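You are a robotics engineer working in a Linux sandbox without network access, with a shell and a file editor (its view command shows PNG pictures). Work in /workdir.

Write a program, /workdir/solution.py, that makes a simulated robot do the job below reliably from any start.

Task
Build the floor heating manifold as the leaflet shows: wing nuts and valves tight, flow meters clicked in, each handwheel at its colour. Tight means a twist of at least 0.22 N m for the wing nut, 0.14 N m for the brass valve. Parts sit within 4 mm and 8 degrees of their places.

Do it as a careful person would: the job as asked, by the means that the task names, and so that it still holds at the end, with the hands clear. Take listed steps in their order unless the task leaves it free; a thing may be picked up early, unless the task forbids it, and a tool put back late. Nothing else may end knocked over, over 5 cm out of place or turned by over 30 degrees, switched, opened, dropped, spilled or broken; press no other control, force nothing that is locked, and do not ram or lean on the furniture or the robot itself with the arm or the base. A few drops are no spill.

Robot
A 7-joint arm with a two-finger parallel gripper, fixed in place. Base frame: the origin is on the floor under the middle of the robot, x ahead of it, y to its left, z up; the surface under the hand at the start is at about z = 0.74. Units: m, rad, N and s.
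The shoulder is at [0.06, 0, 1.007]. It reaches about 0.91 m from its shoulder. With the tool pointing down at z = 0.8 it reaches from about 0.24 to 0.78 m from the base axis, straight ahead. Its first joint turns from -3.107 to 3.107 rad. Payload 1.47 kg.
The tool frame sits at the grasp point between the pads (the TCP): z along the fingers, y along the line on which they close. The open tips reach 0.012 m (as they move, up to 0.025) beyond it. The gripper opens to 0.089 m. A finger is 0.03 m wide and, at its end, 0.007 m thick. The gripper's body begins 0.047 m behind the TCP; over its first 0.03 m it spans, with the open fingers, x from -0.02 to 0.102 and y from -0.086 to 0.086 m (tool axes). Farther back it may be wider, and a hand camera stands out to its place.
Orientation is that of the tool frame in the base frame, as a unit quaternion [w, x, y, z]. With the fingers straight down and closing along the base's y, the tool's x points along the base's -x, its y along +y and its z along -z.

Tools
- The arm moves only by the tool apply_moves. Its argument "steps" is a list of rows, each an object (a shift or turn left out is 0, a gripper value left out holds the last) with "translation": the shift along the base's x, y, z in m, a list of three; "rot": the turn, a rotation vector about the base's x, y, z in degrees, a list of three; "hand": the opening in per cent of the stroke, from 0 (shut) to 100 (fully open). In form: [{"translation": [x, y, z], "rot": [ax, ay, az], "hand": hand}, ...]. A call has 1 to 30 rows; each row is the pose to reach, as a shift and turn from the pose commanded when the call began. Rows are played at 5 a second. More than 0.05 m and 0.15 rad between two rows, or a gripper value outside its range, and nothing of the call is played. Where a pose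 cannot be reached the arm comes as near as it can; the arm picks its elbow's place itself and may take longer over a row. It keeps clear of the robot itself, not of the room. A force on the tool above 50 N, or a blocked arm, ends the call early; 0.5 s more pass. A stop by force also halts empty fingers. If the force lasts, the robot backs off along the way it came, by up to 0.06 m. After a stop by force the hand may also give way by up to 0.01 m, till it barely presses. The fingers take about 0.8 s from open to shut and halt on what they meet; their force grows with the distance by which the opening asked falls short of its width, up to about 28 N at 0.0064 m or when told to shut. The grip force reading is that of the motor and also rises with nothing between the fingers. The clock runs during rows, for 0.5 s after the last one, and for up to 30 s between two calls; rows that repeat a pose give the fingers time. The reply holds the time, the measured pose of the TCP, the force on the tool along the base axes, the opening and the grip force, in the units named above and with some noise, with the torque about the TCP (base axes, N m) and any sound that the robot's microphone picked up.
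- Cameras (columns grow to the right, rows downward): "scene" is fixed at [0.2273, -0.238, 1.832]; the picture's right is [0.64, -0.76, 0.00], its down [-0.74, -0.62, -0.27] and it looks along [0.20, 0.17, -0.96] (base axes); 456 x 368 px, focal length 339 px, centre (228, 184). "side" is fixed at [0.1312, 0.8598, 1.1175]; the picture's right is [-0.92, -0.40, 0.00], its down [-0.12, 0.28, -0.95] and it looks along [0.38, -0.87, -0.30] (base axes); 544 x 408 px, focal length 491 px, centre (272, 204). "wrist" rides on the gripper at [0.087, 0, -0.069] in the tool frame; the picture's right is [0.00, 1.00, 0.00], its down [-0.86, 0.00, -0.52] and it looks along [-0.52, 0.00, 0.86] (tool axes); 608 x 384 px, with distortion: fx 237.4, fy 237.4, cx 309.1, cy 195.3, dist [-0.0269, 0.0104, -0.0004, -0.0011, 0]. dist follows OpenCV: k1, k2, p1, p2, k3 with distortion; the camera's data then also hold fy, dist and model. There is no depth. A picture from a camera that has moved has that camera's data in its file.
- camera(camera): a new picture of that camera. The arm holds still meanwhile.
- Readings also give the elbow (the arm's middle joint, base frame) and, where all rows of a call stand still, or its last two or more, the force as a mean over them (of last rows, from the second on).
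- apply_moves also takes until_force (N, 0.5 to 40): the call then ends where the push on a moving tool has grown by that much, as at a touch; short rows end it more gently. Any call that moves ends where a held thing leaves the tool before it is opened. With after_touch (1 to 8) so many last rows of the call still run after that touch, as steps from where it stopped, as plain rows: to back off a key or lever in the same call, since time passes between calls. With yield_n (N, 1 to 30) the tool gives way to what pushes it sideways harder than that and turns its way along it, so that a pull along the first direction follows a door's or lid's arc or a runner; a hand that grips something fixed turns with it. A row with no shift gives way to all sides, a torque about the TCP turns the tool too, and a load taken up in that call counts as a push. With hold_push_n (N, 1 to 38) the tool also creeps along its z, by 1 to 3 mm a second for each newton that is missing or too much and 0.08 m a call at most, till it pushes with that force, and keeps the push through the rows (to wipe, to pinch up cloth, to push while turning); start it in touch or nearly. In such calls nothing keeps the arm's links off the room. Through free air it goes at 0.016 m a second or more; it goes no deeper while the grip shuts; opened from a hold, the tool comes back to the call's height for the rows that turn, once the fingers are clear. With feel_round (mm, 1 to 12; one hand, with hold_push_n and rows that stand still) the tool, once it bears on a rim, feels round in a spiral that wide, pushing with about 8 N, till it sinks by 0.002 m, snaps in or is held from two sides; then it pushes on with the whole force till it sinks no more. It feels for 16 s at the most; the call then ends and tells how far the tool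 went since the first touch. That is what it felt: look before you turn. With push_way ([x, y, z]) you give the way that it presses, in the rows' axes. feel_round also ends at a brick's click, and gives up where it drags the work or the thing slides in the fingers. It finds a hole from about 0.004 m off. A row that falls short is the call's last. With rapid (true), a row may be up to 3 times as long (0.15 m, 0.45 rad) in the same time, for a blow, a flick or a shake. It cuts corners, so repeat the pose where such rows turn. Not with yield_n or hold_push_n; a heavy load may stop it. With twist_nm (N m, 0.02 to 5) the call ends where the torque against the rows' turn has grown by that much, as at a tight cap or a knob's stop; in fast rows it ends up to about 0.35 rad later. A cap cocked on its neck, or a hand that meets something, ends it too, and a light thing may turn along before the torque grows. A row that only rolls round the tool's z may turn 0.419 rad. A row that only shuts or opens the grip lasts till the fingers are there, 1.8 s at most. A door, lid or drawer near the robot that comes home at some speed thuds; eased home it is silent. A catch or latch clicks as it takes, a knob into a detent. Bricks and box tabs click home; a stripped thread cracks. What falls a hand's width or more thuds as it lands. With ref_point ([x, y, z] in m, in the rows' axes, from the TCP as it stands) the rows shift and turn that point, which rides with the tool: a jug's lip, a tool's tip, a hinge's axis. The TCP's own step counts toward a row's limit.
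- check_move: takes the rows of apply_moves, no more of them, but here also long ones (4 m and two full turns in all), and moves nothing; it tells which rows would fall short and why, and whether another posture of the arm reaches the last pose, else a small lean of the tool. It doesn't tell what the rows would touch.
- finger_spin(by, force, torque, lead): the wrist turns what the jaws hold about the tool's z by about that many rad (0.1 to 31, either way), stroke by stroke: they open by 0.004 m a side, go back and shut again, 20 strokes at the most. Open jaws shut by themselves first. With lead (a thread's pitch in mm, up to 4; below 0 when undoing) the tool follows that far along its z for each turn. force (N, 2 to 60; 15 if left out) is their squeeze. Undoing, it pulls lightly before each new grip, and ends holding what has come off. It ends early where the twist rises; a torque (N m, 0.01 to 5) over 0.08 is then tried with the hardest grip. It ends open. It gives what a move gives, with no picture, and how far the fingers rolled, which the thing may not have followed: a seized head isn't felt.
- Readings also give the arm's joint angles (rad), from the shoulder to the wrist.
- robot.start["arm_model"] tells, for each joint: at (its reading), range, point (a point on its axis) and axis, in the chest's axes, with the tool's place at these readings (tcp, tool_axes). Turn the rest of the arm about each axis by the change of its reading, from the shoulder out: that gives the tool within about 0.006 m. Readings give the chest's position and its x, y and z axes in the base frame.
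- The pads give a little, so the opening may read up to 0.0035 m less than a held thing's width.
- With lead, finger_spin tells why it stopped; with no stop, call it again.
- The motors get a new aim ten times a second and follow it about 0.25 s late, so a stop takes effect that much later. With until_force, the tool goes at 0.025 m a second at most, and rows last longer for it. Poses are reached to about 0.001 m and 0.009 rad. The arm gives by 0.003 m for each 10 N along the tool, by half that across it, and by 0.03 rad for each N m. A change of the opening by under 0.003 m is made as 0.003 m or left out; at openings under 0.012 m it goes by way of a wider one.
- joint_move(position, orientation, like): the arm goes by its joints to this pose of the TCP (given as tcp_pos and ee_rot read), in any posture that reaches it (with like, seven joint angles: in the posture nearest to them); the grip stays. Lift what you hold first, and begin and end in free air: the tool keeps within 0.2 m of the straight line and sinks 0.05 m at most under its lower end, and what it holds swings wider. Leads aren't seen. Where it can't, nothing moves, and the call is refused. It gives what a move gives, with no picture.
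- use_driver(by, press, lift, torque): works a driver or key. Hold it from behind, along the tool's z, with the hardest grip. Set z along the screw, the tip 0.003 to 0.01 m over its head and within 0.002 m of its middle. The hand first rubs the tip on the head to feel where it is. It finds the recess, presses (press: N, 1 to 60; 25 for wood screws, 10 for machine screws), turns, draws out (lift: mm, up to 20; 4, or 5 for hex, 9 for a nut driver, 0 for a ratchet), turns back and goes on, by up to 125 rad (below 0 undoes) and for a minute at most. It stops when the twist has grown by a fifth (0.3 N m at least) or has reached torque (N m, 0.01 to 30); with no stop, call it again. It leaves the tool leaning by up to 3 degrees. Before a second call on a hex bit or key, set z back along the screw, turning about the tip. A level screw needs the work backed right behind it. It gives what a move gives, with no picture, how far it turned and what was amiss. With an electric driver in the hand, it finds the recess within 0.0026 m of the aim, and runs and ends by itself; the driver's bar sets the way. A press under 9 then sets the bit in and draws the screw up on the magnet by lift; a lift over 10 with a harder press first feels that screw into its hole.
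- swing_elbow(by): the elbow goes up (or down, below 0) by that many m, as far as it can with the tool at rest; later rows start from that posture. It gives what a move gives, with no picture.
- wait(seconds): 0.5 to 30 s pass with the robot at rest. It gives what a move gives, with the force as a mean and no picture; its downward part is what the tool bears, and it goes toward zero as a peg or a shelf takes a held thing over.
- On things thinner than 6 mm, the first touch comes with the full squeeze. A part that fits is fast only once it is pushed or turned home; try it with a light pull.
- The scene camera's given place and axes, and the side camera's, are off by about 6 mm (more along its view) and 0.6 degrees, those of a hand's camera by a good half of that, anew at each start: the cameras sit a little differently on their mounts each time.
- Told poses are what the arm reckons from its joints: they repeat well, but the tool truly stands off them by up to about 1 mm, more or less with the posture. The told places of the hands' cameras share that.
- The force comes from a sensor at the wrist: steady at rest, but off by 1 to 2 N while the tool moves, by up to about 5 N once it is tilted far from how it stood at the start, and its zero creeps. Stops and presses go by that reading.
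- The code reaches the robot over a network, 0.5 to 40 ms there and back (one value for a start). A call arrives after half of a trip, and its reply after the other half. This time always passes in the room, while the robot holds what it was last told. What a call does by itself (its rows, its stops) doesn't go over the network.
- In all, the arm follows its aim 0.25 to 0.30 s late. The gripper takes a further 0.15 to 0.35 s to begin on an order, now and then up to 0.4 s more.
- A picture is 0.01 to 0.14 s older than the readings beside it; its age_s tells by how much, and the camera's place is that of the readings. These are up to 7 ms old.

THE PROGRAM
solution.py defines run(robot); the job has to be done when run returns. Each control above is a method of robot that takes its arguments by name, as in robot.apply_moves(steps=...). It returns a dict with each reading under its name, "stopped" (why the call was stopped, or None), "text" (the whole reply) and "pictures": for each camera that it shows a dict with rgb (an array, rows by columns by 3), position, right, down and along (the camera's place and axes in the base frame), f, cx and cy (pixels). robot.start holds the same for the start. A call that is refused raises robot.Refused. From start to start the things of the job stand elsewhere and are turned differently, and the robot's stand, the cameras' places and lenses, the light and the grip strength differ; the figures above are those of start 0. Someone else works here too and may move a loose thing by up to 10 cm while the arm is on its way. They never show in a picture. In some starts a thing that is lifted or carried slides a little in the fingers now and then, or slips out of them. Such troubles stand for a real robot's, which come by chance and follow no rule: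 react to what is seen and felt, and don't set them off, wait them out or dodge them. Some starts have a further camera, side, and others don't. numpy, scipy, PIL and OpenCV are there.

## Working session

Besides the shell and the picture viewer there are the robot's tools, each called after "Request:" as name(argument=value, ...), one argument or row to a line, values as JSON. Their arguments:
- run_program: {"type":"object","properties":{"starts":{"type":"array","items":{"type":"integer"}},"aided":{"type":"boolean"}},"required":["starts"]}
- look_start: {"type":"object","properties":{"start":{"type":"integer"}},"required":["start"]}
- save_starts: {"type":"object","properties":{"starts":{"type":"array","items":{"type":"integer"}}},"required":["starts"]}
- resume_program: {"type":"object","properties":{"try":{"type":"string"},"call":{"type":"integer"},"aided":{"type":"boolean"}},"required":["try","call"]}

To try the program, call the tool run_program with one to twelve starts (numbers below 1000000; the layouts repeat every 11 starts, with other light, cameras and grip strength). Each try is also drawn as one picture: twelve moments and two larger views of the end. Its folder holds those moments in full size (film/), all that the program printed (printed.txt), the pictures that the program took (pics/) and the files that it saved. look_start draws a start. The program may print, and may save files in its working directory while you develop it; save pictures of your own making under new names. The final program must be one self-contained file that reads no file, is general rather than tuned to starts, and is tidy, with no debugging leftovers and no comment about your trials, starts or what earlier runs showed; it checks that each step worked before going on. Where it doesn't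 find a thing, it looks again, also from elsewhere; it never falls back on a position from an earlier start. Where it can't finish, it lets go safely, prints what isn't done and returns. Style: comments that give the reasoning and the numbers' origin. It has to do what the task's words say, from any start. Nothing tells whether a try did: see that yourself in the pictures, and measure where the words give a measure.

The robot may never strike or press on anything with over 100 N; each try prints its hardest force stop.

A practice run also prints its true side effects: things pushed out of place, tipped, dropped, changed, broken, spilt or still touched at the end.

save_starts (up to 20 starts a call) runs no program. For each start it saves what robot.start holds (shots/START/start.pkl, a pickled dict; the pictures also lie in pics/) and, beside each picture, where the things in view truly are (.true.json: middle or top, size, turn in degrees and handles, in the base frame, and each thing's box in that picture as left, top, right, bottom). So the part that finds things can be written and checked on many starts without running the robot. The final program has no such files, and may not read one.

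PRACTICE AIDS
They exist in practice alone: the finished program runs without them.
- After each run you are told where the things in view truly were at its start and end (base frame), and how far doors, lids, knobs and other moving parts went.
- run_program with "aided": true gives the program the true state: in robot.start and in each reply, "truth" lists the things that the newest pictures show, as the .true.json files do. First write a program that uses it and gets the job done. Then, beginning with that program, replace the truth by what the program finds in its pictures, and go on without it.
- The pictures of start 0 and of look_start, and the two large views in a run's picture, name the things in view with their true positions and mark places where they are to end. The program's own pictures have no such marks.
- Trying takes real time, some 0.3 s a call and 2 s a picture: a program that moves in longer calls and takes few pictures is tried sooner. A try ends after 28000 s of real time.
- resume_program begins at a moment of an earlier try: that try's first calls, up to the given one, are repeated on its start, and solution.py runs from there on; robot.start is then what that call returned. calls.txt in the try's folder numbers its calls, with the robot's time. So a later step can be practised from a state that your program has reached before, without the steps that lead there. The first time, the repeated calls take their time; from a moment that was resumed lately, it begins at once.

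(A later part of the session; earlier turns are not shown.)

```bash
cd /workdir && cat src/i_job.py; cat runs/036_start195/printed.txt; cat rv.py
```

```text
# ---------------------------------------------------------------- the job

# Heights in mm: of each part's origin over the table once it is built in, and how far above that it first touches.
SEATED = {"bar": 51, "strap": 68, "nut": 74, "meter": 70.5, "valve": 70, "wheel": 96}
ENTRY = {"bar": 12, "strap": 14, "nut": 8, "meter": 6.5, "valve": 7, "wheel": 12}
PITCH = {"nut": 1.25, "valve": 1.5}
TIGHT = {"nut": 0.22, "valve": 0.14}
FIRM = 36  # N: push fits take up to 35, and the robot stops at 50
# Where a part is tried next if it does not go in: rings 1.3 mm apart, about the play of the ports and holes.
OFFSETS = [0 * Z] + [turn(Z * (a + 15 * r) * DEG) @ X * 1.3 * r * MM for r in (1, 2) for a in range(0, 360, 60)]


class Job:
    """Builds the manifold in the leaflet's order."""

    def __init__(self, robot):
        self.arm = Arm(robot)
        self.bench = Bench(self.arm)
        self.planner = Planner(self.bench)
        self.taken_from = None  # the held part's pose before it was lifted
        self.in_doubt = False  # something went wrong, and the bench has not been looked at since
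        self.balked = False  # the held part did not meet the table where it should
        self.regripped = False  # the seat in question has been tried before, with another grip

    def build(self):
        bench = self.bench
        bench.take_stock()
        red, blue = [self.install(kind, bench.board @ Pose(p=Y * y * MM))
                     for kind, y in (("red bar", BAR_ROW), ("blue bar", -BAR_ROW))]
        for kind, x in product(("strap", "nut"), STUDS):
            self.install(kind, bench.board @ Pose(p=X * x * MM))
        for kind, bar in ("meter", red), ("valve", blue):
            self.measure(bar)
            parts = [self.install(kind, bar.pose @ Pose(p=X * x * MM), bar) for x in STATIONS]
        for colour, valve in zip(bench.colours, parts):
            self.install(f"{colour} wheel", valve.pose, valve)

    def install(self, kind, place, base=None):
        """Brings a part of this kind to its seat over the place. Whatever goes wrong, it looks again and retries.

        The base is the part that it goes into or onto."""
        bench = self.bench
        seat = Pose(place.R, np.r_[place.p[:2], bench.table + SEATED[family(kind)] * MM])
        patience, self.regripped = 20, False
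        while patience > 0:
            things = []
            try:
                if self.in_doubt:
                    self.let_go()
                    bench.search(kind, self.arm.pose.p)
                    self.in_doubt = False
                things = [t for t in bench.things if t.kind == kind and t.loose]
                self.advance(things, seat, base)
            except (Trouble, self.arm.robot.Refused) as trouble:
                print(f"{kind}: {trouble}; looking again")
                self.in_doubt = True
            for thing in things:
                if not thing.loose:
                    return thing
            patience -= 1 if things else 5  # searching the whole bench in vain is not worth many repeats
        raise Hopeless(f"a {kind} could not be built in")

    def advance(self, things, seat, base):
        """Takes the most convenient of these parts one move nearer to the seat, or clears the way to one of them."""
        bench, planner, crowd = self.bench, self.planner, self.bench.neighbours(things)
        plan = planner.best(things, seat) or planner.pull(things) or planner.shove(things)
        plan = plan or planner.best(crowd, seat) or planner.shove(things, crowd)
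        if plan is None:
            bench.forget(things)  # they may have been mismeasured
            raise Trouble("none is in reach")
        if isinstance(plan, Sweep):
            return self.sweep(*plan)
        plan = self.pick(plan, seat)
        if plan and plan.purpose == "build" and plan.thing in things:
            self.fasten(seat, base)
        if bench.held:
            self.put_down(["lay"] if plan.purpose == "lay" else ["stand", "lay"])
            if plan.thing.is_long and plan.purpose == "lay":  # it rolls on into its next rest
                bench.forget([plan.thing])
                bench.search(plan.thing.kind, plan.thing.middle)

    # ------------------------------------------------------------ fetching

    def sweep(self, thing, start, shift, opening):
        """Slides a part over the table, and looks where it has come to rest."""
        arm, bench = self.arm, self.bench
        bench.failures.append((thing.middle, start.R))
        arm.fingers(opening)
        bench.travel(start.back(HOVER))
        arm.reach(start, 0.7 * MM, pace=5 * MM, until_force=6)
        if opening:
            arm.fingers(0)
        arm.step(shift, pace=5 * MM, until_force=15)
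        if opening:
            arm.fingers(opening)
        else:
            arm.step(-0.1 * shift)
        arm.reach(arm.pose.back(HOVER))
        bench.forget([thing])
        bench.search(thing.kind, thing.middle + shift)

    def pick(self, plan, seat):
        """Takes the part up after a last look at it from close by; returns the plan as it then stands, if any."""
        arm, bench, thing = self.arm, self.bench, plan.thing
        tool = thing.pose @ plan.grasp.tool
        bench.failures.append((thing.middle, tool.R))  # struck out again once the part is in the air
        arm.fingers(plan.grasp.opening)
        bench.travel(tool.back(HOVER))
        if not bench.confirm(thing):
            bench.forget([thing])
            raise Trouble("it is not where it was")
        bench.failures.pop()
        plan = self.planner.best([thing], seat)
        if plan is None:
            return None
        tool, grasp, self.taken_from = thing.pose @ plan.grasp.tool, plan.grasp, thing.pose
        bench.failures.append((thing.middle, tool.R))
        if abs(arm.opening - grasp.opening) > 2 * MM:
            arm.fingers(grasp.opening)
        if norm(turn_vector(tool.R @ arm.pose.R.T)) > 0.3:
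            bench.travel(tool.back(HOVER))
        arm.reach(tool.back(30 * MM), 1.2 * MM)
        try:
            arm.reach(tool, 0.8 * MM, pace=5 * MM, until_force=6)
        except Trouble:
            if norm(arm.pose.p - tool.p) > 3 * MM:  # nearer than that, the tips have only met the table
                raise
        arm.fingers(0)
        # The pads centre the part between them; what the hand is off in the other two directions stays.
        off = tool.inv()(arm.pose.p) * [1, 0, 1]
        bench.held, bench.grasp = thing, grasp._replace(tool=grasp.tool @ Pose(p=off))
        if not self.holds() or bench.grasp_is_off() or arm.step(Z * 25 * MM, pace=8 * MM) or not self.holds():
            if arm.opening > 2 * MM:
                arm.step(Z * (tool.p[2] - arm.pose.p[2]), pace=2 * MM, until_force=3)
                self.release(grasp.opening)
            bench.forget([thing])
            raise Trouble("it is not in the fingers as it should be")
        bench.failures.pop()
        return plan

    def holds(self):
        """The opening reads up to 3.5 mm less than the width, and a hexagon may turn from its corners to its flats."""
        return -5 * MM < self.arm.opening - self.bench.grasp.width < 4 * MM

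    def put_down(self, purposes):
        """Sets the held part on the table; it is lowered till it touches."""
        arm, bench, thing = self.arm, self.bench, self.bench.held
        bench.load_has_slid()
        for _ in range(3):
            goal = self.planner.resting_place(purposes) or self.taken_from
            bench.travel((goal @ bench.grasp.tool).shifted(Z * 28 * MM))
            if arm.opening < 2 * MM:
                raise Trouble("it has slipped out")
            if not bench.load_has_slid():
                break
        touched = arm.step(-Z * 40 * MM, pace=2 * MM, until_force=3)
        # A part slides by up to 6 mm in the fingers; a touch much earlier than that is on something else.
        # A strap that comes down on its end turns in the pads without a push worth the name.
        # If it goes the same way on another spot, it is the part that hangs askew, and it is let go all the same.
        early = self.holds() and (arm.pose @ bench.grasp.tool.inv()).p[2] > goal.p[2] + 14 * MM
        self.balked = not self.balked and (early if touched else not thing.is_long)
        if self.balked:
            bench.failures.append((goal.p, arm.pose.R))
            raise Trouble("the spot is not free")
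        # What leans a little settles on its foot.
        thing.pose = arm.pose @ bench.grasp.tool.inv()
        R = turn(Z * heading(goal.R[:, 0])) if thing.upright else goal.R
        drop = (thing.shape.corners @ R[2]).min() - (thing.shape.corners @ goal.R[2]).min()
        self.release(bench.grasp.opening, Pose(R, np.r_[thing.pose.p[:2], goal.p[2] - drop]))

    def release(self, opening, pose=None):
        """Opens the fingers and draws them back along their length. The pose is the one that the part then takes."""
        arm, bench = self.arm, self.bench
        bench.held.pose, bench.held = pose or arm.pose @ bench.grasp.tool.inv(), None
        arm.fingers(opening)
        arm.reach(arm.pose.back(45 * MM).shifted(Z * 5 * MM), pace=12 * MM)

    def let_go(self):
        """Frees the hand after something went wrong; what it still holds is put down, or left where it sticks."""
        arm, bench = self.arm, self.bench
        if bench.held and arm.opening < 2 * MM:
            bench.forget([bench.held])
            bench.held = None
        arm.raise_elbow()
        if not bench.held:
            arm.step(-arm.pose.R[:, 2] * 30 * MM, pace=10 * MM)
        elif arm.step(Z * 25 * MM, pace=3 * MM, until_force=10):
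            self.release(bench.grasp.opening)
        else:
            self.put_down(["stand", "lay"])

    # ------------------------------------------------------------ fastening

    def measure(self, bar):
        """The ports' places follow from the bar's, which has some play in its saddles."""
        views = [view for x in (-0.05, 0.05) for view in
                 self.bench.gaze(bar.pose((x, 0, 0)), [(0, -25, 0.2), (70 * np.sign(x), -10, 0.2)])]
        for size in 1, 0.3:
            fit(bar, views, self.bench.others(bar), size * on_table(2 * MM, 0.01))

    def fasten(self, seat, base):
        """Builds the held part in; if it does not go, it is still in the hand afterwards.

        It may have slid down in the fingers on the way, so its height is felt rather than reckoned.
        If it misses all round the inner ring it has more likely slid aside, so the outer ring waits for a new grip."""
        arm, bench, thing = self.arm, self.bench, self.bench.held
        kind, self.planner.obstacles = family(thing.kind), bench.obstacles()
        goal = self.planner.seat_for(thing, bench.grasp, seat)
        if goal is None:
            return
        tool, above = goal @ bench.grasp.tool, Z * (ENTRY[kind] + 9) * MM
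        bench.travel(tool.shifted(above + Z * 12 * MM))
        if base:
            arm.reach(tool.shifted(above), MM)
            tool = tool.shifted(bench.drift(base, bench.look()))
        offsets, self.regripped = OFFSETS if self.regripped else OFFSETS[:7], True
        for offset in offsets:
            if not self.holds():
                raise Trouble("it is not in the fingers as it should be")
            arm.reach(tool.shifted(offset + above), 0.6 * MM)
            if self.engage(kind, tool.p[2]):
                return self.finish(thing, kind, goal, tool)
            arm.step(Z * ((tool.p + above)[2] - arm.pose.p[2]), pace=3 * MM)
        arm.step(Z * 20 * MM, pace=5 * MM)

    def finish(self, thing, kind, goal, tool):
        """Makes the engaged part fast and lets go of it. It stays loose until it is known to sit right."""
        arm, bench = self.arm, self.bench
        if kind in PITCH:
            self.tighten(kind, tool)
        thing.loose = kind in ("bar", "strap", "wheel")
        yaw = heading((arm.pose @ bench.grasp.tool.inv()).R[:, 0])
        self.release(bench.grasp.width + 12 * MM, Pose(turn(Z * yaw), goal.p))
        if kind == "wheel":
            self.press_home(thing)
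        elif thing.loose:
            if not bench.confirm(thing):
                raise Trouble("it is not to be seen in its place")
            # The task allows 4 mm and 8 degrees; the picture is good to 1 mm and 1 degree.
            thing.loose = norm(thing.pose.p - goal.p) > 3 * MM or norm(turn_vector(thing.pose.R @ goal.R.T)) > 5 * DEG

    def press(self, force, height):
        """Pushes down with this force on what should stop the hand at this height; then takes the load off.

        The arm gives way by 0.55 mm for each newton. At 7 mm a second the stop comes some 4 N late."""
        arm = self.arm
        arm.step(Z * (height - 2 * MM - arm.pose.p[2]), pace=1.4 * MM, until_force=2)
        aim = height - (4 + 0.6 * force) * MM
        stopped, text = arm.step(Z * (aim - arm.pose.p[2]), pace=1.4 * MM, until_force=force), arm.text
        if not stopped:
            arm.step(Z * (arm.pose.p[2] - aim))
        return text

    def engage(self, kind, height):
        """Tries the held part on its seat, where the hand would stand at this height. Tells whether it went in."""
        if kind in PITCH:
            return self.start_thread()
        if kind == "meter":
            return "snap" in self.press(FIRM, height)
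        # The 9 N are a bar's weight and a light push; a wheel is pushed as hard as the pads can be trusted to hold.
        self.press(18 if kind == "wheel" else 9, height)
        return self.arm.pose.p[2] < height + (ENTRY[kind] - 3.5) * MM

    def press_home(self, wheel):
        """A wheel can slip in the pads before it is home, so the shut fingertips press on it and feel its height."""
        arm = self.arm
        arm.fingers(0)
        top = Pose(arm.pose.R, wheel.pose(Z * 22 * MM)).back(fingertip(0))
        arm.reach(top.back(14 * MM), MM)
        self.press(FIRM, top.p[2])
        wheel.loose = abs(arm.pose.p[2] - top.p[2]) > 2.5 * MM
        arm.reach(top.back(30 * MM))
        if wheel.loose:
            raise Trouble("it does not sit on its valve")

    def start_thread(self):
        """Turns the part under a light push; a thread that has caught then holds against a pull."""
        arm = self.arm
        arm.step(-Z * 17 * MM, pace=MM, until_force=2)
        arm.step(spin=-Z * (2.6 - arm.joints[6]), hold_push_n=4)
        arm.step(Z * 4.5 * MM, pace=1.5 * MM)
        if arm.force[2] < -2.5:
            arm.step(-Z * 2.7 * MM)
            return True
        arm.step(Z * 4 * MM)
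        arm.step(spin=Z * (arm.joints[6] + 2.1))
        return False

    def tighten(self, kind, tool):
        """Half turns, after which both the wings and the hexagon lie in the pads as before.

        Once the twist rises, it goes on in small steps to twice what is asked, as the reading includes friction."""
        arm = self.arm
        for _ in range(20):
            arm.fingers(0.052 if kind == "nut" else 0.036)
            too_high = arm.pose.p[2] - tool.p[2] - (ENTRY[kind] - 1) * MM  # the part had slid down in the fingers
            if too_high > MM:
                arm.step(-Z * too_high, pace=2 * MM, until_force=5)
            arm.step(spin=Z * np.pi)
            arm.fingers(0)
            if arm.opening < self.bench.grasp.width - 5 * MM:
                raise Trouble("it has come off the thread")
            if arm.step(-Z * PITCH[kind] * MM / 2, -Z * np.pi, twist_nm=TIGHT[kind]):
                for _ in range(24):
                    if arm.joints[6] > 2.9:
                        break
                    arm.step(spin=-Z * 2 * DEG)
                    if arm.torque[2] > 2 * TIGHT[kind]:
                        return
        raise Hopeless(f"a {kind} does not get tight")

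    # ------------------------------------------------------------ ending

    def stand_clear(self):
        """Puts down what the hand may still hold, and lifts the hand well away from everything."""
        arm, bench = self.arm, self.bench
        for _ in range(3):
            try:
                if bench.held:
                    self.let_go()
                return arm.reach(bench.raised(arm.pose, 0.25)[0] or arm.pose)
            except (Trouble, self.arm.robot.Refused) as trouble:
                print(f"The hand is not clear yet: {trouble}.")

    def undone(self):
        done = [thing.kind for thing in self.bench.things if not thing.loose]
        return [f"{count - done.count(kind)} x {kind}" for kind, count in PARTS.items()
                if kind != "rack" and done.count(kind) < count]


def run(robot):
    job = Job(robot)
    try:
        job.build()
    except Exception as trouble:  # whatever it is, the hand must not be left holding or touching anything
        print(f"Giving up: {trouble}.")
    job.stand_clear()
    print(f"Not built in: {', '.join(job.undone())}." if job.undone() else "The manifold is complete.")
The manifold is complete.
from sol_plain import *
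import pickle,glob,sys
from dbg import stack,draw,crop
def load(run):
    run=sorted(glob.glob(f'runs/{run}'))[-1]; V=pickle.load(open(run+'/views.pkl','rb')); P=sorted(glob.glob(run+'/pics/*_wrist.png'),key=lambda p:int(p.split('/')[-1].split('_')[0]))
    P=P[-len(V):]
    for d,p in zip(V,P): d['file']=p
    return {d['pic']:d for d in V}
def view(d,read=True):
    v=View.__new__(View); v.rgb=cv2.imread(d['file'])[...,::-1].astype('f4'); v.camera=Pose(*d['camera']); v.tool=Pose(*d['tool']); v.opening=d['opening']; v.f=d['f']; v.centre=d['centre']; v.dist=d['dist']
    T=[];h=None
    for k,R,p,l,held in d['things']:
        t=Thing(k,Pose(R,p),l); T.append(t)
        if held: h=t; t.pose=v.tool@Pose(*d['grasp'][:2]).inv()
    if read and d['colour'] is not None: read_picture(v,d['colour'])
    return v,T,h
if __name__=='__main__':
    D=load(sys.argv[1]); ims=[]; zoom=sys.argv[2]=='z'
    for n in sys.argv[3:]:
        v,T,h=view(D[int(n)],False)
        im=draw(v,[t for t in T if t.kind not in('leaflet',)],3 if zoom else 1 if len(sys.argv)>7 else 2)
        if zoom: im=im[450:1050,612:1212]
        im=np.ascontiguousarray(im); cv2.putText(im,n+' '+D[int(n)]['who'],(5,20),0,0.7,(0,0,255),2); ims.append(im)
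    c=3 if zoom or len(ims)>4 else 2
    stack([ims[i:i+c] for i in range(0,len(ims),c)])
```

```bash
cd /workdir && cat z_debug.py; cat src/b_view.py | sed -n 1,80p; ls runs/*/views.pkl | wc -l; ls runs/036_start195 runs/036_start195/pics | head -80; cat runs/036_start195/pics/028_wrist.json
```

```text
# ---- debugging only
import sys as _sys, time as _time, pickle as _pickle, traceback as _tb
_log = open('log.txt', 'w'); _S = {'n': 0, 'pic': 0, 'truth': None, 'job': None, 't': 0}
def L(*a):
    _log.write(' '.join(map(str, a)) + '\n'); _log.flush()
def _f(v, k=1000, d=1): return '[' + ' '.join(('%.' + str(d) + 'f') % (x * k) for x in v) + ']'
def _b(p):
    b = getattr(_S['job'].bench, 'board', None) if _S['job'] else None
    return _f(b.inv()(p) if b else p)
_SKIP = ('t', 'tcp_pos', 'ee_rot', 'contact_force', 'wrist_torque', 'opening', 'grasp_force', 'joint angles', 'elbow', 'chest position', 'chest axes', "joints allow a turn about the tool's z of", 'mean force')
_T = []
class _Robot:
    def __init__(s, r): s.r = r; s.start = r.start; s.Refused = r.Refused
    def __getattr__(s, name):
        def call(**kw):
            f = _sys._getframe(1); who = []
            while f and len(who) < 3:
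                if f.f_code.co_name not in ('step', 'wrapped', '<listcomp>'): who.append(f.f_code.co_name)
                f = f.f_back
            try: r = getattr(s.r, name)(**kw)
            except s.Refused as e:
                L('   REFUSED', name, e); raise
            _S['n'] += 1
            if r.get('truth'): _S['truth'] = r['truth']
            if name == 'camera':
                _S['pic'] += 1; L('  #%d pic %d' % (_S['n'], _S['pic']), '<'.join(who))
                j = _S['job']
                if r.get('truth') and j and j.bench.held:
                    h = j.bench.held; m = (j.arm.pose @ j.bench.grasp.tool.inv())(h.shape.middle)
                    for t in (r['truth']['things'] if isinstance(r['truth'], dict) else r['truth']):
                        if norm(np.array(t['centre']) - m) < 0.02: L('     truth in tool', _f(j.arm.pose.R.T @ (np.array(t['centre']) - m)), 'tilt', t['tilt'], 'believed %.0f' % (np.arccos(np.clip((j.arm.pose @ j.bench.grasp.tool.inv()).R[2, 2], -1, 1)) / DEG))
                if r.get('truth'): _T.append((_S['pic'], r['truth']))
                return r
            _S['t'] = r['t']
            extra = ' / '.join(x[:110] for x in r['text'].split('\n') if x.split(':')[0] not in _SKIP and 'changed by as much' not in x)
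            L('  #%d t%.0f' % (_S['n'], r['t']), '<'.join(who), {k: v for k, v in kw.items() if k not in ('steps', 'position', 'orientation', 'like')} or '', _b(np.array(r['tcp_pos'])), 'q7 %.2f' % r['joint angles'][6] if not r['stopped'] or 'until_force' in kw or 'twist_nm' in kw else _f(r['joint angles'], 1), 'F', _f(r['contact_force'], 1), 'Tz %.2f' % r['wrist_torque'][2], 'o %.1f' % (r['opening'] * 1000), 'STOP' if r['stopped'] else '', extra)
            return r
        return call
def _wrap(cls, name, say):
    f = getattr(cls, name)
    def wrapped(self, *a, **k):
        t0 = _time.process_time()
        try: r = f(self, *a, **k)
        except (Trouble, Hopeless) as e:
            L(name, 'TROUBLE', e); raise
        L(name, say(self, a, r), '(%.1fs)' % (_time.process_time() - t0)); return r
    setattr(cls, name, wrapped)
def _th(t): return '%s %s tilt %.0f' % (t.kind, _b(t.middle), np.arccos(np.clip(t.pose.R[2, 2], -1, 1)) / DEG)
_wrap(Planner, 'best', lambda s, a, p: p and '%s cost %.1f w %.1f open %.1f %s' % (_th(p.thing), p.cost, p.grasp.width * 1000, p.grasp.opening * 1000, p.purpose))
_wrap(Bench, 'confirm', lambda s, a, r: '%s %s score %.2f seen %.2f' % (_th(a[0]), r, *_S['fit']))
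_wrap(Bench, 'update', lambda s, a, r: 'missing %s; ' % s.missing() + '; '.join(_th(t) + ' %.2f' % getattr(t, 'score', 0) for t in s.things if t.loose))
_wrap(Bench, 'take_stock', lambda s, a, r: 'board %s %.2f mount %s colours %s' % (_f(s.board.p), heading(s.board.R[:, 0]) / DEG, _f(s.mount.p), s.colours))
_wrap(Job, 'install', lambda s, a, r: 'DONE %s t=%.0f' % (_th(r), _S['t']))
_wrap(Job, 'measure', lambda s, a, r: '%s yaw %.2f score %.2f' % (_th(a[0]), heading(s.bench.board.R.T @ a[0].pose.R[:, 0]) / DEG, _S['fit'][0]))
_wrap(Bench, 'drift', lambda s, a, r: '%s score %.2f seen %.2f' % (_f(s.board.R.T @ r), *_S['fit']))
_wrap(Bench, 'grasp_is_off', lambda s, a, r: '%s %.2f' % (r, max(_S['fits'][-3:])))
_wrap(Bench, 'load_has_slid', lambda s, a, r: '%s %s' % (r, ' '.join('%.2f' % x for x in _S['fits'][-3:])))
_wrap(Planner, 'resting_place', lambda s, a, r: r and '%s tilt %.0f' % (_b(r.p), np.arccos(np.clip(r.R[2, 2], -1, 1)) / DEG))
def print(*a):
    import builtins; L('TROUBLE' if 'again' in str(a) else 'PRINT', *a)
    if 'again' not in str(a): builtins.print(*a)
_fit0 = fit
def fit(*a, **k):
    _S['fit'] = _fit0(*a, **k); _S.setdefault('fits', []).append(_S['fit'][0]); return _S['fit']
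_look0 = Bench.look; _views = []
def _look(s):
    v = _look0(s)
    _views.append(dict(n=_S['n'], pic=_S['pic'], camera=(v.camera.R, v.camera.p), tool=(v.tool.R, v.tool.p), opening=v.opening, f=v.f, centre=v.centre, dist=v.dist, colour=s.table_colour,
        things=[(t.kind, t.pose.R, t.pose.p, t.loose, t is s.held) for t in s.things], grasp=s.held and (s.grasp.tool.R, s.grasp.tool.p, s.grasp.width), who=_sys._getframe(1).f_code.co_name))
    return v
Bench.look = _look
_init0 = Job.__init__
def _init(s, robot):
    _init0(s, robot); _S['job'] = s
Job.__init__ = _init
_run0 = run
def run(robot):
    try: _run0(_Robot(robot))
    except Exception: print(_tb.format_exc()[-500:]); L(_tb.format_exc())
    _pickle.dump(_views, open('views.pkl', 'wb')); _pickle.dump(_T, open('truth.pkl', 'wb')); print('end t=%.0f calls %d cpu %.0f' % (_S['t'], _S['n'], _time.process_time()))
_wrap(Search, 'tumbled', lambda s, a, r: '%s at %s -> %s' % (a[0], _b(a[1]), r and _th(r[0]) + ' %.2f' % r[0].score))


# ---------------------------------------------------------------- pictures

class View:
    """A picture with its camera. The mount is the hand camera's true place within its told one."""

    def __init__(self, picture, mount, tool=None, opening=0.0):
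        self.rgb = np.asarray(picture["rgb"], np.float32)
        self.told = Pose(np.array([picture["right"], picture["down"], picture["along"]]).T, picture["position"])
        self.camera = self.told @ mount
        self.f = np.array([picture["f"], picture.get("fy", picture["f"])])
        self.centre = np.array([picture["cx"], picture["cy"]])
        self.dist = np.array(picture.get("dist", np.zeros(5)), float)
        self.tool, self.opening = tool, opening
        self.looks = self.ridges = None  # made by read_picture

    def project(self, points):
        """Pixels of base-frame points; what lies behind or far beside the camera lands outside the picture."""
        c = (points - self.camera.p) @ self.camera.R
        n = np.clip(c[..., :2] / np.maximum(c[..., 2:], 1e-4), -2.5, 2.5)
        x, y = n[..., 0], n[..., 1]
        r2 = x * x + y * y
        k1, k2, p1, p2, k3 = self.dist
        radial = 1 + r2 * (k1 + r2 * (k2 + r2 * k3))
        bent = np.stack([x * radial + 2 * p1 * x * y + p2 * (r2 + 2 * x * x),
                         y * radial + 2 * p2 * x * y + p1 * (r2 + 2 * y * y)], -1)
        return np.where(r2[..., None] < 3.2, bent, n) * self.f + self.centre

    def on_level(self, pixels, z):
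        """Where the rays of these pixels meet the level z."""
        K = np.array([[self.f[0], 0, self.centre[0]], [0, self.f[1], self.centre[1]], [0, 0, 1]])
        n = cv2.undistortPoints(np.asarray(pixels, float).reshape(-1, 1, 2), K, self.dist)[:, 0]
        rays = np.c_[n, np.ones(len(n))] @ self.camera.R.T
        return self.camera.p + rays * ((z - self.camera.p[2]) / np.minimum(rays[:, 2], -1e-3))[:, None]

    def shows(self, points, things=()):
        """Which points are in the picture and hidden neither by the fingers nor by one of the things."""
        pixels, eye = self.project(points), self.camera.p
        seen = ((pixels > 2) & (pixels < np.array(self.rgb.shape[1::-1]) - 3)).all(1)
        screens = [(thing.shape, thing.pose) for thing in things]
        if self.tool is not None:
            screens.append((hand_shape(round(self.opening / MM), False), self.tool))
        rays = (points - eye) / ((points - eye) ** 2).sum(1)[:, None] ** 0.5
        for shape, pose in screens:
            to_middle = pose(shape.middle) - eye
            near = seen & (to_middle @ to_middle - (rays @ to_middle) ** 2 < shape.radius ** 2)
            if near.any():
                inverse = pose.inv()
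                seen[near] = ~shape.hides(inverse(eye), inverse(points[near]))
        return seen

    def sample(self, image, points, outside=0.0):
        """The image's values at base-frame points, given as a two-dimensional array of points."""
        return cv2.remap(image, self.project(points).astype(np.float32), None, cv2.INTER_LINEAR, borderValue=outside)


def log_colour(rgb):
    """Red over green, blue over green and brightness, as logarithms: a colour cast or exposure only shifts them."""
    r, g, b = np.moveaxis(np.log(rgb + 8), -1, 0)
    return np.stack([r - g, b - g, (r + g + b) / 3], -1)


# ---------------------------------------------------------------- the board

# The board's frame: origin on the table under the middle between the studs, x to the right, y to the back.
# Lengths of things are in mm, as measured in the hand camera's pictures.
BOARD_TOP = 12
STATIONS = (-75, -25, 25, 75)
BAR_ROW = 52
STUDS, STUD_TOP = (-125, 125), 82
LABELS = [(0, BAR_ROW, 50, 12.7), (0, -BAR_ROW, 50, 12.7)] + [(x, -96, 20, 3.8) for x in STATIONS]


def spot_board(view, table):
    """The board's rough pose from its red and blue label (100 x 25 mm, side by side), or None."""
    step, corner = 2 * MM, np.array([-0.2, -0.9, table + BOARD_TOP * MM])
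    rows, columns = np.mgrid[:900, :600]
    colour = log_colour(view.sample(view.rgb, corner + step * np.stack([columns, rows, 0 * rows], -1)))
    red, blue = colour[..., 0], colour[..., 1]
104
runs/036_start195:
calls.txt
film
film.png
pics
printed.txt
solution.py

runs/036_start195/pics:
000_scene.json
000_scene.png
000_side.json
000_side.png
000_wrist.json
000_wrist.png
002_wrist.json
002_wrist.png
004_wrist.json
004_wrist.png
007_wrist.json
007_wrist.png
009_wrist.json
009_wrist.png
011_wrist.json
011_wrist.png
014_wrist.json
014_wrist.png
016_wrist.json
016_wrist.png
019_wrist.json
019_wrist.png
021_wrist.json
021_wrist.png
023_wrist.json
023_wrist.png
026_wrist.json
026_wrist.png
028_wrist.json
028_wrist.png
033_wrist.json
033_wrist.png
040_wrist.json
040_wrist.png
053_wrist.json
053_wrist.png
060_wrist.json
060_wrist.png
064_wrist.json
064_wrist.png
079_wrist.json
079_wrist.png
085_wrist.json
085_wrist.png
090_wrist.json
090_wrist.png
104_wrist.json
104_wrist.png
109_wrist.json
109_wrist.png
113_wrist.json
113_wrist.png
127_wrist.json
127_wrist.png
132_wrist.json
132_wrist.png
137_wrist.json
137_wrist.png
139_wrist.json
139_wrist.png
144_wrist.json
144_wrist.png
153_wrist.json
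153_wrist.png
158_wrist.json
158_wrist.png
240_wrist.json
240_wrist.png
247_wrist.json
247_wrist.png
249_wrist.json
{"position": [0.5416, 0.3818, 1.1005], "right": [0.6252, -0.7805, 0.0002], "down": [-0.7805, -0.6252, 0.0036], "along": [-0.0027, -0.0024, -1.0], "f": 237.4, "cx": 309.1, "cy": 195.3, "fy": 237.4, "dist": [-0.0269, 0.0104, -0.0004, -0.0011, 0], "model": "radial", "age_s": 0.093}
```

```bash
cd /workdir && cat src/h_plan.py; head -70 runs/036_start195/calls.txt | cut -c1-200
```

```text
# ---------------------------------------------------------------- planning grasps

# A pinch: the point between the pads and the direction in which they close, in the part's frame; the width there,
# and how far the fingertips may pass that point (mm); whether the part can be built in by it.
Pinch = namedtuple("Pinch", "middle closing width depths builds")


def round_about(height, width, depths, builds, angles=range(0, 180, 15)):
    return [Pinch(Z * height, turn(Z * a * DEG) @ X, width, depths, builds) for a in angles]


ANY_DEPTH = (9, 7, 5, 3.5)
PINCHES = {
    # A bar that has rolled is taken by whichever flats, port or corners then face sideways.
    "bar": [Pinch(Z * 7, Y, 34, (10, 7, 4, 1), True), Pinch(Z * -7, Y, 34, (4, 1), False),
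            *(Pinch(X * x + Y * 7 + Z * 4.25, Z, 42.5, (7, 4), False) for x in (-25, 25)),
            *(Pinch(X * x - Y * 7 + Z * 4.25, Z, 42.5, (7, 4), False) for x in (-25, 25)),
            Pinch(0 * Z, unit(Y + Z), 46, (5, 3.5), False)],
    # A strap on its edge is taken by its faces, one on its back with the fingertips down on the table.
    "strap": [*(Pinch(Z * 2.5 + Y * y, X, 22, (6,), y == 0) for y in (0, -25, 25, -50, 50)),
              *(Pinch(Z * 2.5 + X * x, Z, 5, (4, 2), False) for x in (-7, 7)),
              *(Pinch(Z * 2.5 + Y * y, X, 22, (0, -1.5), False) for y in (-25, 25))],
    "nut": [Pinch(Z * 5.5, Y, 16, (3.5,), True), Pinch(Z * 15.5, X, 42, (8.2, 5), False),
            Pinch(Z * 10.5, Z, 21, ANY_DEPTH, False)],
    # Held by its glass, a meter bears with its collar on the fingertips and cannot slip under the push.
    "meter": [*round_about(34, 15.5, (6,), True), *round_about(20.5, 25, ANY_DEPTH, False),
              Pinch(Z * 28.5, Z, 57, ANY_DEPTH, False)],
    "valve": [*round_about(14.5, 23.4, (5, 3.5), True, (30, 90, 150)),
              *round_about(14.5, 27, ANY_DEPTH, False, (0, 60, 120)), Pinch(Z * 19, Z, 38, ANY_DEPTH, False)],
    # Only a pinch near its foot leaves the fingers room to tip over a wheel that stands on its head.
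    "wheel": [*round_about(13, 30, ANY_DEPTH, True), *round_about(6, 30, ANY_DEPTH, False, (0, 45, 90, 135)),
              Pinch(Z * 11, Z, 22, ANY_DEPTH, False)],
}
# How far a part may lean when it is let go: a third of the angle at which it would topple from its foot.
LEAN = {"meter": 6, "valve": 9, "nut": 18, "wheel": 15, "strap": 0, "bar": 0}
HOVER = 55 * MM

Grasp = namedtuple("Grasp", "tool width opening")  # the tool's pose in the part's frame
Plan = namedtuple("Plan", "cost thing grasp purpose")  # the purpose is to build, to stand or to lay the part
Sweep = namedtuple("Sweep", "thing start shift opening")  # an opening of 0 pushes the part, any other grips it


class Planner:
    """Chooses the next part and grasp: into its seat at once, or to a free spot where a better grasp can follow.

    A lying part is taken from the side and stood up; one that is hemmed in or far off is first laid nearer."""

    def __init__(self, bench):
        self.bench, self.kinematics = bench, bench.kinematics
        self.obstacles = None  # the surroundings of the part in question

    def strain(self, tool):
        """What it costs that a pose is near the arm's limits: infinite where it is out of reach."""
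        q = self.kinematics.solve(tool)
        if q is None:
            return np.inf
        # Arm swung far round, elbow stretched or folded, forearm twisted, wrist straight or bent back, hand wound up.
        excess = [abs(q[0]) - 1.55, 0.8 - q[3], q[3] - 2.9, abs(q[4]) - 1.8, 0.3 - q[5], abs(q[6]) - 2.7]
        return 4 * np.maximum(0, excess).sum()

    def options(self, thing):
        """Each way to point the fingers at each pinch whose pads would be about level: its cost and its purpose.

        Each further regrasp costs 10, more than any awkwardness."""
        kind, failed = family(thing.kind), self.bench.failed(thing)
        for pinch, sign in product(PINCHES[kind], (1, -1)):
            y = sign * thing.pose.R @ pinch.closing
            z = unit(y * y[2] - Z + 1e-9 * X)
            level = abs(y[2]) < np.sin((48 if kind == "bar" else 33) * DEG)
            for tilt in np.arange(-50, 51, 5) * DEG if level else ():
                R = turn(y * tilt) @ np.array([np.cross(y, z), y, z]).T
                slant = np.arccos(np.clip(-R[:, 2] @ thing.pose.R[:, 2], -1, 1))
                cost = abs(tilt) + 4 * abs(y[2]) + abs(wrap(heading(-R[:, 0]) - self.bench.inward(thing.middle))) / 8
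                cost += norm(pinch.middle[:2]) / 25 + 2 * sum(norm(turn_vector(R @ F.T)) < 0.3 for F in failed)
                if pinch.builds and slant < (50 if kind in ("bar", "strap") else 2.6) * DEG:
                    yield cost, thing, "build", pinch, R
                if len(pinch.depths) > 1 or thing.upright:
                    if slant < 92 * DEG and max(pinch.depths) > 0:
                        yield cost + 10, thing, "stand", pinch, R
                    if not thing.upright:
                        yield cost + 20, thing, "lay", pinch, R

    def best(self, things, seat):
        """The cheapest plan for one of these parts, or None."""
        surroundings, best = {thing: self.bench.obstacles(thing) for thing in things}, None
        for cost, thing, purpose, pinch, R in sorted(chain(*map(self.options, things)), key=lambda option: option[0]):
            if best and cost > best.cost - 0.3:
                break
            self.obstacles = surroundings[thing]
            grasps = list(islice(self.grasps(thing, pinch, R, purpose), 4))
            if grasps:
                extra, grasp, attitude = min(grasps, key=lambda g: g[0])
                tool = thing.pose @ grasp.tool
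                cost += extra + sum(map(self.strain, (tool, tool.back(HOVER), tool.shifted(Z * 25 * MM))))
                if cost < (best.cost if best else np.inf) and self.fits(tool, grasp.width, 0):
                    goal = self.spot_for(thing, grasp, attitude) if attitude else self.seat_for(thing, grasp, seat)
                    best = Plan(cost, thing, grasp, purpose) if goal else best
        return best

    def grasps(self, thing, pinch, R, purpose):
        """The places of the pinch on the pads, and the openings, with which the hand fits in; the surest first."""
        middle, width, near = thing.pose(pinch.middle * MM), pinch.width * MM, None
        places = [(abs(shift) / 8 + (max(pinch.depths) - depth) / (1 if thing.kind == "nut" else 5), shift, depth)
                  for shift, depth in product((0,) if purpose == "build" else (0, -3, 3, -6, 6, -9, 9), pinch.depths)]
        for cost, shift, depth in sorted(places):
            tool = Pose(R, middle - R @ (shift * MM, 0, fingertip(width) - depth * MM))
            floor, held = self.obstacles.height(hand(width), tool), thing.pose.inv() @ tool
            # A lying nut may have rolled on its hub till a wing touches the table: there the tips have to brush it.
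            brushes = (thing.kind == "nut" and depth > 8 or thing.kind == "strap" and depth <= 0) and floor > -0.5 * MM
            if floor < 1.2 * MM and not brushes:
                continue
            lean, attitude = (0, None) if purpose == "build" else self.set_down(thing, held, width, purpose)
            if lean is None:
                continue
            if near is None:
                if self.kinematics.solve(tool) is None:
                    return
                near, itself = self.obstacles.around(hand(width + 10 * MM), tool, 20 * MM), Obstacles(0, [thing])
            for play in 7 * MM, 4.5 * MM, 3 * MM:
                opened = hand(width + 2 * play)
                gap = min(near.gap(opened, tool, 5 * MM), near.height(opened, tool) + 2 * MM)
                if gap > (2.5 * MM if play > 3 * MM else 1.2 * MM):
                    gap = min(gap, near.gap(hand(width), tool, 5 * MM),
                              self.obstacles.gap(opened, tool.back(25 * MM), 5 * MM))
                    if gap > 1.2 * MM and itself.gap(hand(width + 3 * MM), tool, MM) > 0.4 * MM:
                        cost += 5 * lean + max(0, 2 - floor / MM) * (not brushes)
                        cost += 4 * MM / gap + 4 * MM / min(play, 5 * MM) - 1.6  # 0 with 5 mm of both
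                        yield cost, Grasp(held, width, width + 2 * play), attitude
                    break

    def set_down(self, thing, held, width, purpose):
        """The part's lean and its attitude on the table, such that the hand stays above the table; or None."""
        if purpose == "lay" and family(thing.kind) == "bar":
            # It is rolled toward upright as far as the hand can lean; 35 degrees take it over to its next rest.
            # Beyond 105 degrees it would have to climb over its outlets, so it goes the other way round.
            roll = wrap(np.arctan2(*thing.pose.R[2, 1:]) + 75 * DEG) - 75 * DEG
            choices = [(left, lying(np.sign(roll) * left / DEG)) for left in np.arange(0, abs(roll) - 35 * DEG, 0.1)]
        elif purpose == "lay" and thing.kind == "strap":
            # From its edge it is tipped past the 45 degrees at which it falls flat; from its back, end over end.
            up = thing.pose.R[2]
            pivots, most = ([X, -X], 70 * DEG) if up[2] < -0.7 else ([unit(np.cross(up, Z) + 1e-9 * X)], 43 * DEG)
            choices = [(left, turn(pivot * left)) for left in np.arange(0, most, 0.05) for pivot in pivots]
        elif purpose == "lay":
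            axis, closing = thing.pose.R[:, 2], (thing.pose @ held).R[:, 1]
            pivots = [unit(np.cross(Z, axis))] if abs(axis[2]) < 0.95 else [closing, -closing]  # it may be upside down
            polar = np.arccos(np.clip(axis[2], -1, 1))
            choices = [(0, turn(pivot * (np.arccos(rest[2, 2]) - polar)) @ thing.pose.R) for pivot in pivots
                       for rest, _ in RESTS[family(thing.kind)] if rest[2, 2] < 0.9 and not thing.upright]
        else:
            pivot = unit(np.cross(Z, held.R[:, 2]) + 1e-9 * X)
            choices = ((lean, turn(pivot * lean)) for lean in np.arange(0, LEAN[family(thing.kind)] + 1, 3) * DEG)
        for lean, R in choices:
            attitude = Pose(R, -Z * (thing.shape.corners @ R[2]).min())
            if all(Obstacles(0).height(hand(width + play), attitude @ held) > 1.2 * MM for play in (0, 12 * MM)):
                return lean, attitude
        return None, None

    def fits(self, tool, opening, margin):
        """Whether arm and hand can stand at this pose."""
        joints = self.kinematics.solve(tool)
        return (joints is not None and self.obstacles.arm_gap(self.kinematics.forward(joints)[1]) > 15 * MM
                and self.obstacles.gap(hand(opening), tool) > margin)

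    def seat_for(self, thing, grasp, seat):
        """The seat, turned as the part's symmetry allows. What is to be screwed starts with the wrist wound back."""
        kind = family(thing.kind)
        goals = [seat.turned(Z * a * DEG) for a in range(0, 360, {"bar": 360, "strap": 180}.get(kind, 20))]
        wanted = self.bench.inward(seat.p) + (120 * DEG if kind in ("nut", "valve") else 0)
        for goal in sorted(goals, key=lambda g: abs(wrap(heading(-(g @ grasp.tool).R[:, 0]) - wanted))):
            tool = goal @ grasp.tool
            strain = self.strain(tool) + self.strain(tool.shifted(Z * HOVER))
            if strain < 2.5 and self.fits(tool, grasp.width + 8 * MM, 0.5 * MM):
                return goal
        return None

    def spot_for(self, thing, grasp, attitude):
        """A pose on the bare table: at an easy reach, with room round it, and not where it could roll off the edge."""
        bench, shoulder, spots = self.bench, self.kinematics.points[0], self.bench.places
        taken = np.vstack([self.obstacles.points[::5]] + [place for place, _ in bench.failures])
        free = cKDTree(taken[:, :2]).query(spots[:, :2])[0] - thing.shape.radius
        least = -0.6 * thing.shape.radius if thing.is_long else 15 * MM  # a long thing needs less than its circle
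        reach, swing = bench.range_of(spots), np.abs(heading((spots - shoulder).T))
        # A part that tips over or falls rolls for up to 0.18 m, and the margins start 0.05 m within the edge.
        worth = np.minimum(free, 0.06) + 0.8 * np.minimum(bench.margins, 0.07 if thing.is_long else 0.13)
        worth -= 0.3 * np.abs(reach - 0.53) + 0.08 * np.maximum(0, swing - 1.1)
        chosen = []
        for k in np.argsort(-worth):
            if len(chosen) < 12 and free[k] > least and all(norm(spots[k] - spot) > 45 * MM for spot in chosen):
                chosen.append(spots[k])
        # The yaw is that of the camera, for a lying part in the grasp that is to stand it up.
        # With the camera looking across the arm, the wrist stays high even where the hand lies low.
        lies = attitude.R[2, 2] < 0.5 and not thing.is_long
        camera = attitude.R[:, 2] if lies else (attitude @ grasp.tool).R[:, 0]
        yaws = np.array([90, -90, 60, -60, 120, -120, 30, -30, 0]) * DEG
        for most, spot, yaw in chain(product((0.05, 0.7), chosen, yaws[:6]), product([0.7], chosen, yaws[6:])):
            goal = Pose(turn(Z * (bench.inward(spot) + yaw - heading(-camera))), spot) @ attitude
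            tools = [goal @ grasp.tool, (goal @ grasp.tool).back(HOVER).shifted(Z * 0.03)]
            tools += [Pose(tool_axes(bench.inward(spot) + yaw, 20 * DEG), spot + Z * 25 * MM)] * int(lies)
            if (self.obstacles.gap(thing.shape, goal) > 12 * MM
                    and all(self.strain(tool) < most and self.fits(tool, grasp.opening, 10 * MM) for tool in tools)
                    and (thing is not bench.held or bench.way(tools[0].shifted(Z * 28 * MM)))):
                return goal
        return None

    def resting_place(self, purposes):
        """Where and how the held part can be put down, by the first of these purposes that its grasp allows."""
        bench, thing = self.bench, self.bench.held
        self.obstacles = bench.obstacles()
        attitudes = [self.set_down(thing, bench.grasp.tool, bench.grasp.width, purpose)[1] for purpose in purposes]
        R = bench.arm.pose.R @ bench.grasp.tool.R.T
        as_it_is = Pose(R, -Z * (thing.shape.corners @ R[2]).min())
        for attitude in filter(None, attitudes + [as_it_is]):
            goal = self.spot_for(thing, bench.grasp, attitude)
            if goal:
                return goal
        return None

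    def pull(self, things):
        """A bar whose middle is too far off is gripped near its end and drawn in over the table; or None.

        Its ports are 50 mm apart, so the pinches of its middle fit 100 mm farther on as well."""
        for bar in (t for t in things if family(t.kind) == "bar" and self.bench.range_of(t.middle) > 0.7):
            self.obstacles, inward = self.bench.obstacles(bar), turn(Z * self.bench.inward(bar.middle)) @ X
            along = np.sign(bar.length @ inward) * bar.length * [1, 1, 0]
            end = Thing(bar.kind, bar.pose.shifted(along * 100 * MM))
            shifts = [way * d * MM for d in (90, 60, 30) for way in (along, unit(along + inward), inward)]
            shifts = [s for s in shifts if all(self.obstacles.gap(bar.shape, bar.pose.shifted(k * s)) > 0
                                               for k in (0.25, 0.5, 0.75, 1))]
            for *_, pinch, R in sorted(self.options(end), key=lambda option: option[0]):
                for (_, grasp, _), shift in product(islice(self.grasps(end, pinch, R, "build"), 1), shifts):
                    tool = end.pose @ grasp.tool
                    tools = tool, tool.back(HOVER), tool.shifted(shift / 2), tool.shifted(shift)
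                    if all(self.strain(t) < 1 and self.fits(t, grasp.opening, MM) for t in tools):
                        return Sweep(bar, tool, shift, grasp.opening)
        return None

    def shove(self, things, crowd=()):
        """Where no grasp fits: a sweep of the shut fingers that brings one of these parts out, or None.

        The tips sweep just over the table, or over the board or the rack where the part lies against one of them.
        The crowd are loose parts that may be pushed along."""
        options, standing = [], [t for t in self.bench.things if t not in crowd]
        surroundings = {t: Obstacles(self.bench.table, [o for o in standing if o is not t]) for t in things}
        for thing, angle in product(things, np.arange(0, 360, 15) * DEG):
            obstacles, way = surroundings[thing], turn(Z * angle) @ X
            rooms = [obstacles.gap(thing.shape, thing.pose.shifted(way * d * MM), 25 * MM) for d in (0, 10, 25, 40)]
            stays_on_table = norm((self.bench.places - thing.middle - way * 0.04)[:, :2], axis=1).min() < 25 * MM
            # Beyond 0.8 m from the shoulder only a steeply tilted hand gets down to the table.
            before, after = self.bench.range_of(np.array([thing.middle, thing.middle + way * 0.04]))
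            if min(rooms) > min(rooms[0], 0) - 1.5 * MM and stays_on_table and after < max(0.8, before):
                nearer = np.cos(angle - self.bench.inward(thing.middle))
                options.append((rooms[-1] + rooms[1] + 5 * MM * nearer, thing, way))
        for _, thing, way in sorted(options, key=lambda option: -option[0]):
            self.obstacles, itself, pushed = surroundings[thing], Obstacles(0, [thing]), Obstacles(0, [thing, *crowd])
            outward = turn(Z * self.bench.inward(thing.middle)) @ Y
            for height, tilt, side in product((2, 13.5, 17.5), (0, 12, 24, 36), (90, -90)):
                R = turn(outward * tilt * DEG) @ tool_axes(heading(way) + side * DEG)
                through = Pose(R, thing.middle).back(fingertip(0))
                through = through.shifted(Z * (height * MM - self.obstacles.height(hand(0), through)))
                run_ups = (through.shifted(-way * d * MM) for d in range(10, 200, 2))
                start = next((tool for tool in run_ups if pushed.gap(hand(0), tool) > 3 * MM), None)
                if start is None or itself.gap(hand(0), start.shifted(way * 25 * MM)) > 0 and crowd:
                    continue
                tools = [start.back(HOVER), start.back(15 * MM)]
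                tools += [start.shifted(way * d * MM) for d in (0, 15, 30, 45)]
                if (itself.gap(hand(0), through) < -2.5 * MM and all(self.fits(tool, 0, 1.5 * MM) for tool in tools)
                        and all(norm(turn_vector(R @ F.T)) > 0.3 for F in self.bench.failed(thing))):
                    return Sweep(thing, start, way * 45 * MM, 0)
        return None
1 3.7 s joint_move
2 3.7 s camera
3 4.7 s joint_move
4 4.8 s camera
5 6.3 s joint_move
6 6.3 s camera
7 8.6 s joint_move
8 8.6 s camera
9 10.8 s joint_move
10 10.8 s camera
11 15.9 s joint_move
12 15.9 s camera
13 18.1 s joint_move
14 18.1 s camera
15 21.8 s joint_move
16 21.8 s camera
17 23.7 s joint_move
18 23.7 s camera
19 25.4 s joint_move
20 25.4 s camera
21 26.9 s joint_move
22 26.9 s camera
23 28.9 s joint_move
24 28.9 s camera
25 61.3 s apply_moves
26 64.2 s joint_move
27 66.2 s apply_moves
28 66.2 s camera
29 68.4 s apply_moves
30 70.2 s apply_moves
31 72.3 s apply_moves
32 73.9 s apply_moves
33 73.9 s camera
34 75.7 s apply_moves
35 77.4 s apply_moves
36 80.6 s joint_move
37 82.0 s apply_moves
38 83.0 s apply_moves
39 83.9 s apply_moves
40 88.0 s apply_moves
41 89.4 s apply_moves
42 90.8 s apply_moves
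43 92.6 s apply_moves
44 92.6 s camera
45 93.9 s apply_moves
46 94.9 s apply_moves
47 97.9 s joint_move
48 99.3 s apply_moves
49 99.3 s camera
50 100.6 s apply_moves
51 102.6 s apply_moves
52 104.2 s apply_moves
53 104.2 s camera
54 106.0 s apply_moves
55 107.7 s apply_moves
56 110.0 s joint_move
57 111.8 s apply_moves
58 112.8 s apply_moves
59 113.7 s apply_moves
60 114.7 s apply_moves
61 118.6 s apply_moves
62 120.1 s apply_moves
63 121.7 s apply_moves
64 123.5 s apply_moves
65 123.5 s camera
66 125.2 s apply_moves
67 126.2 s apply_moves
68 127.6 s joint_move
69 129.2 s apply_moves
70 129.2 s camera
```

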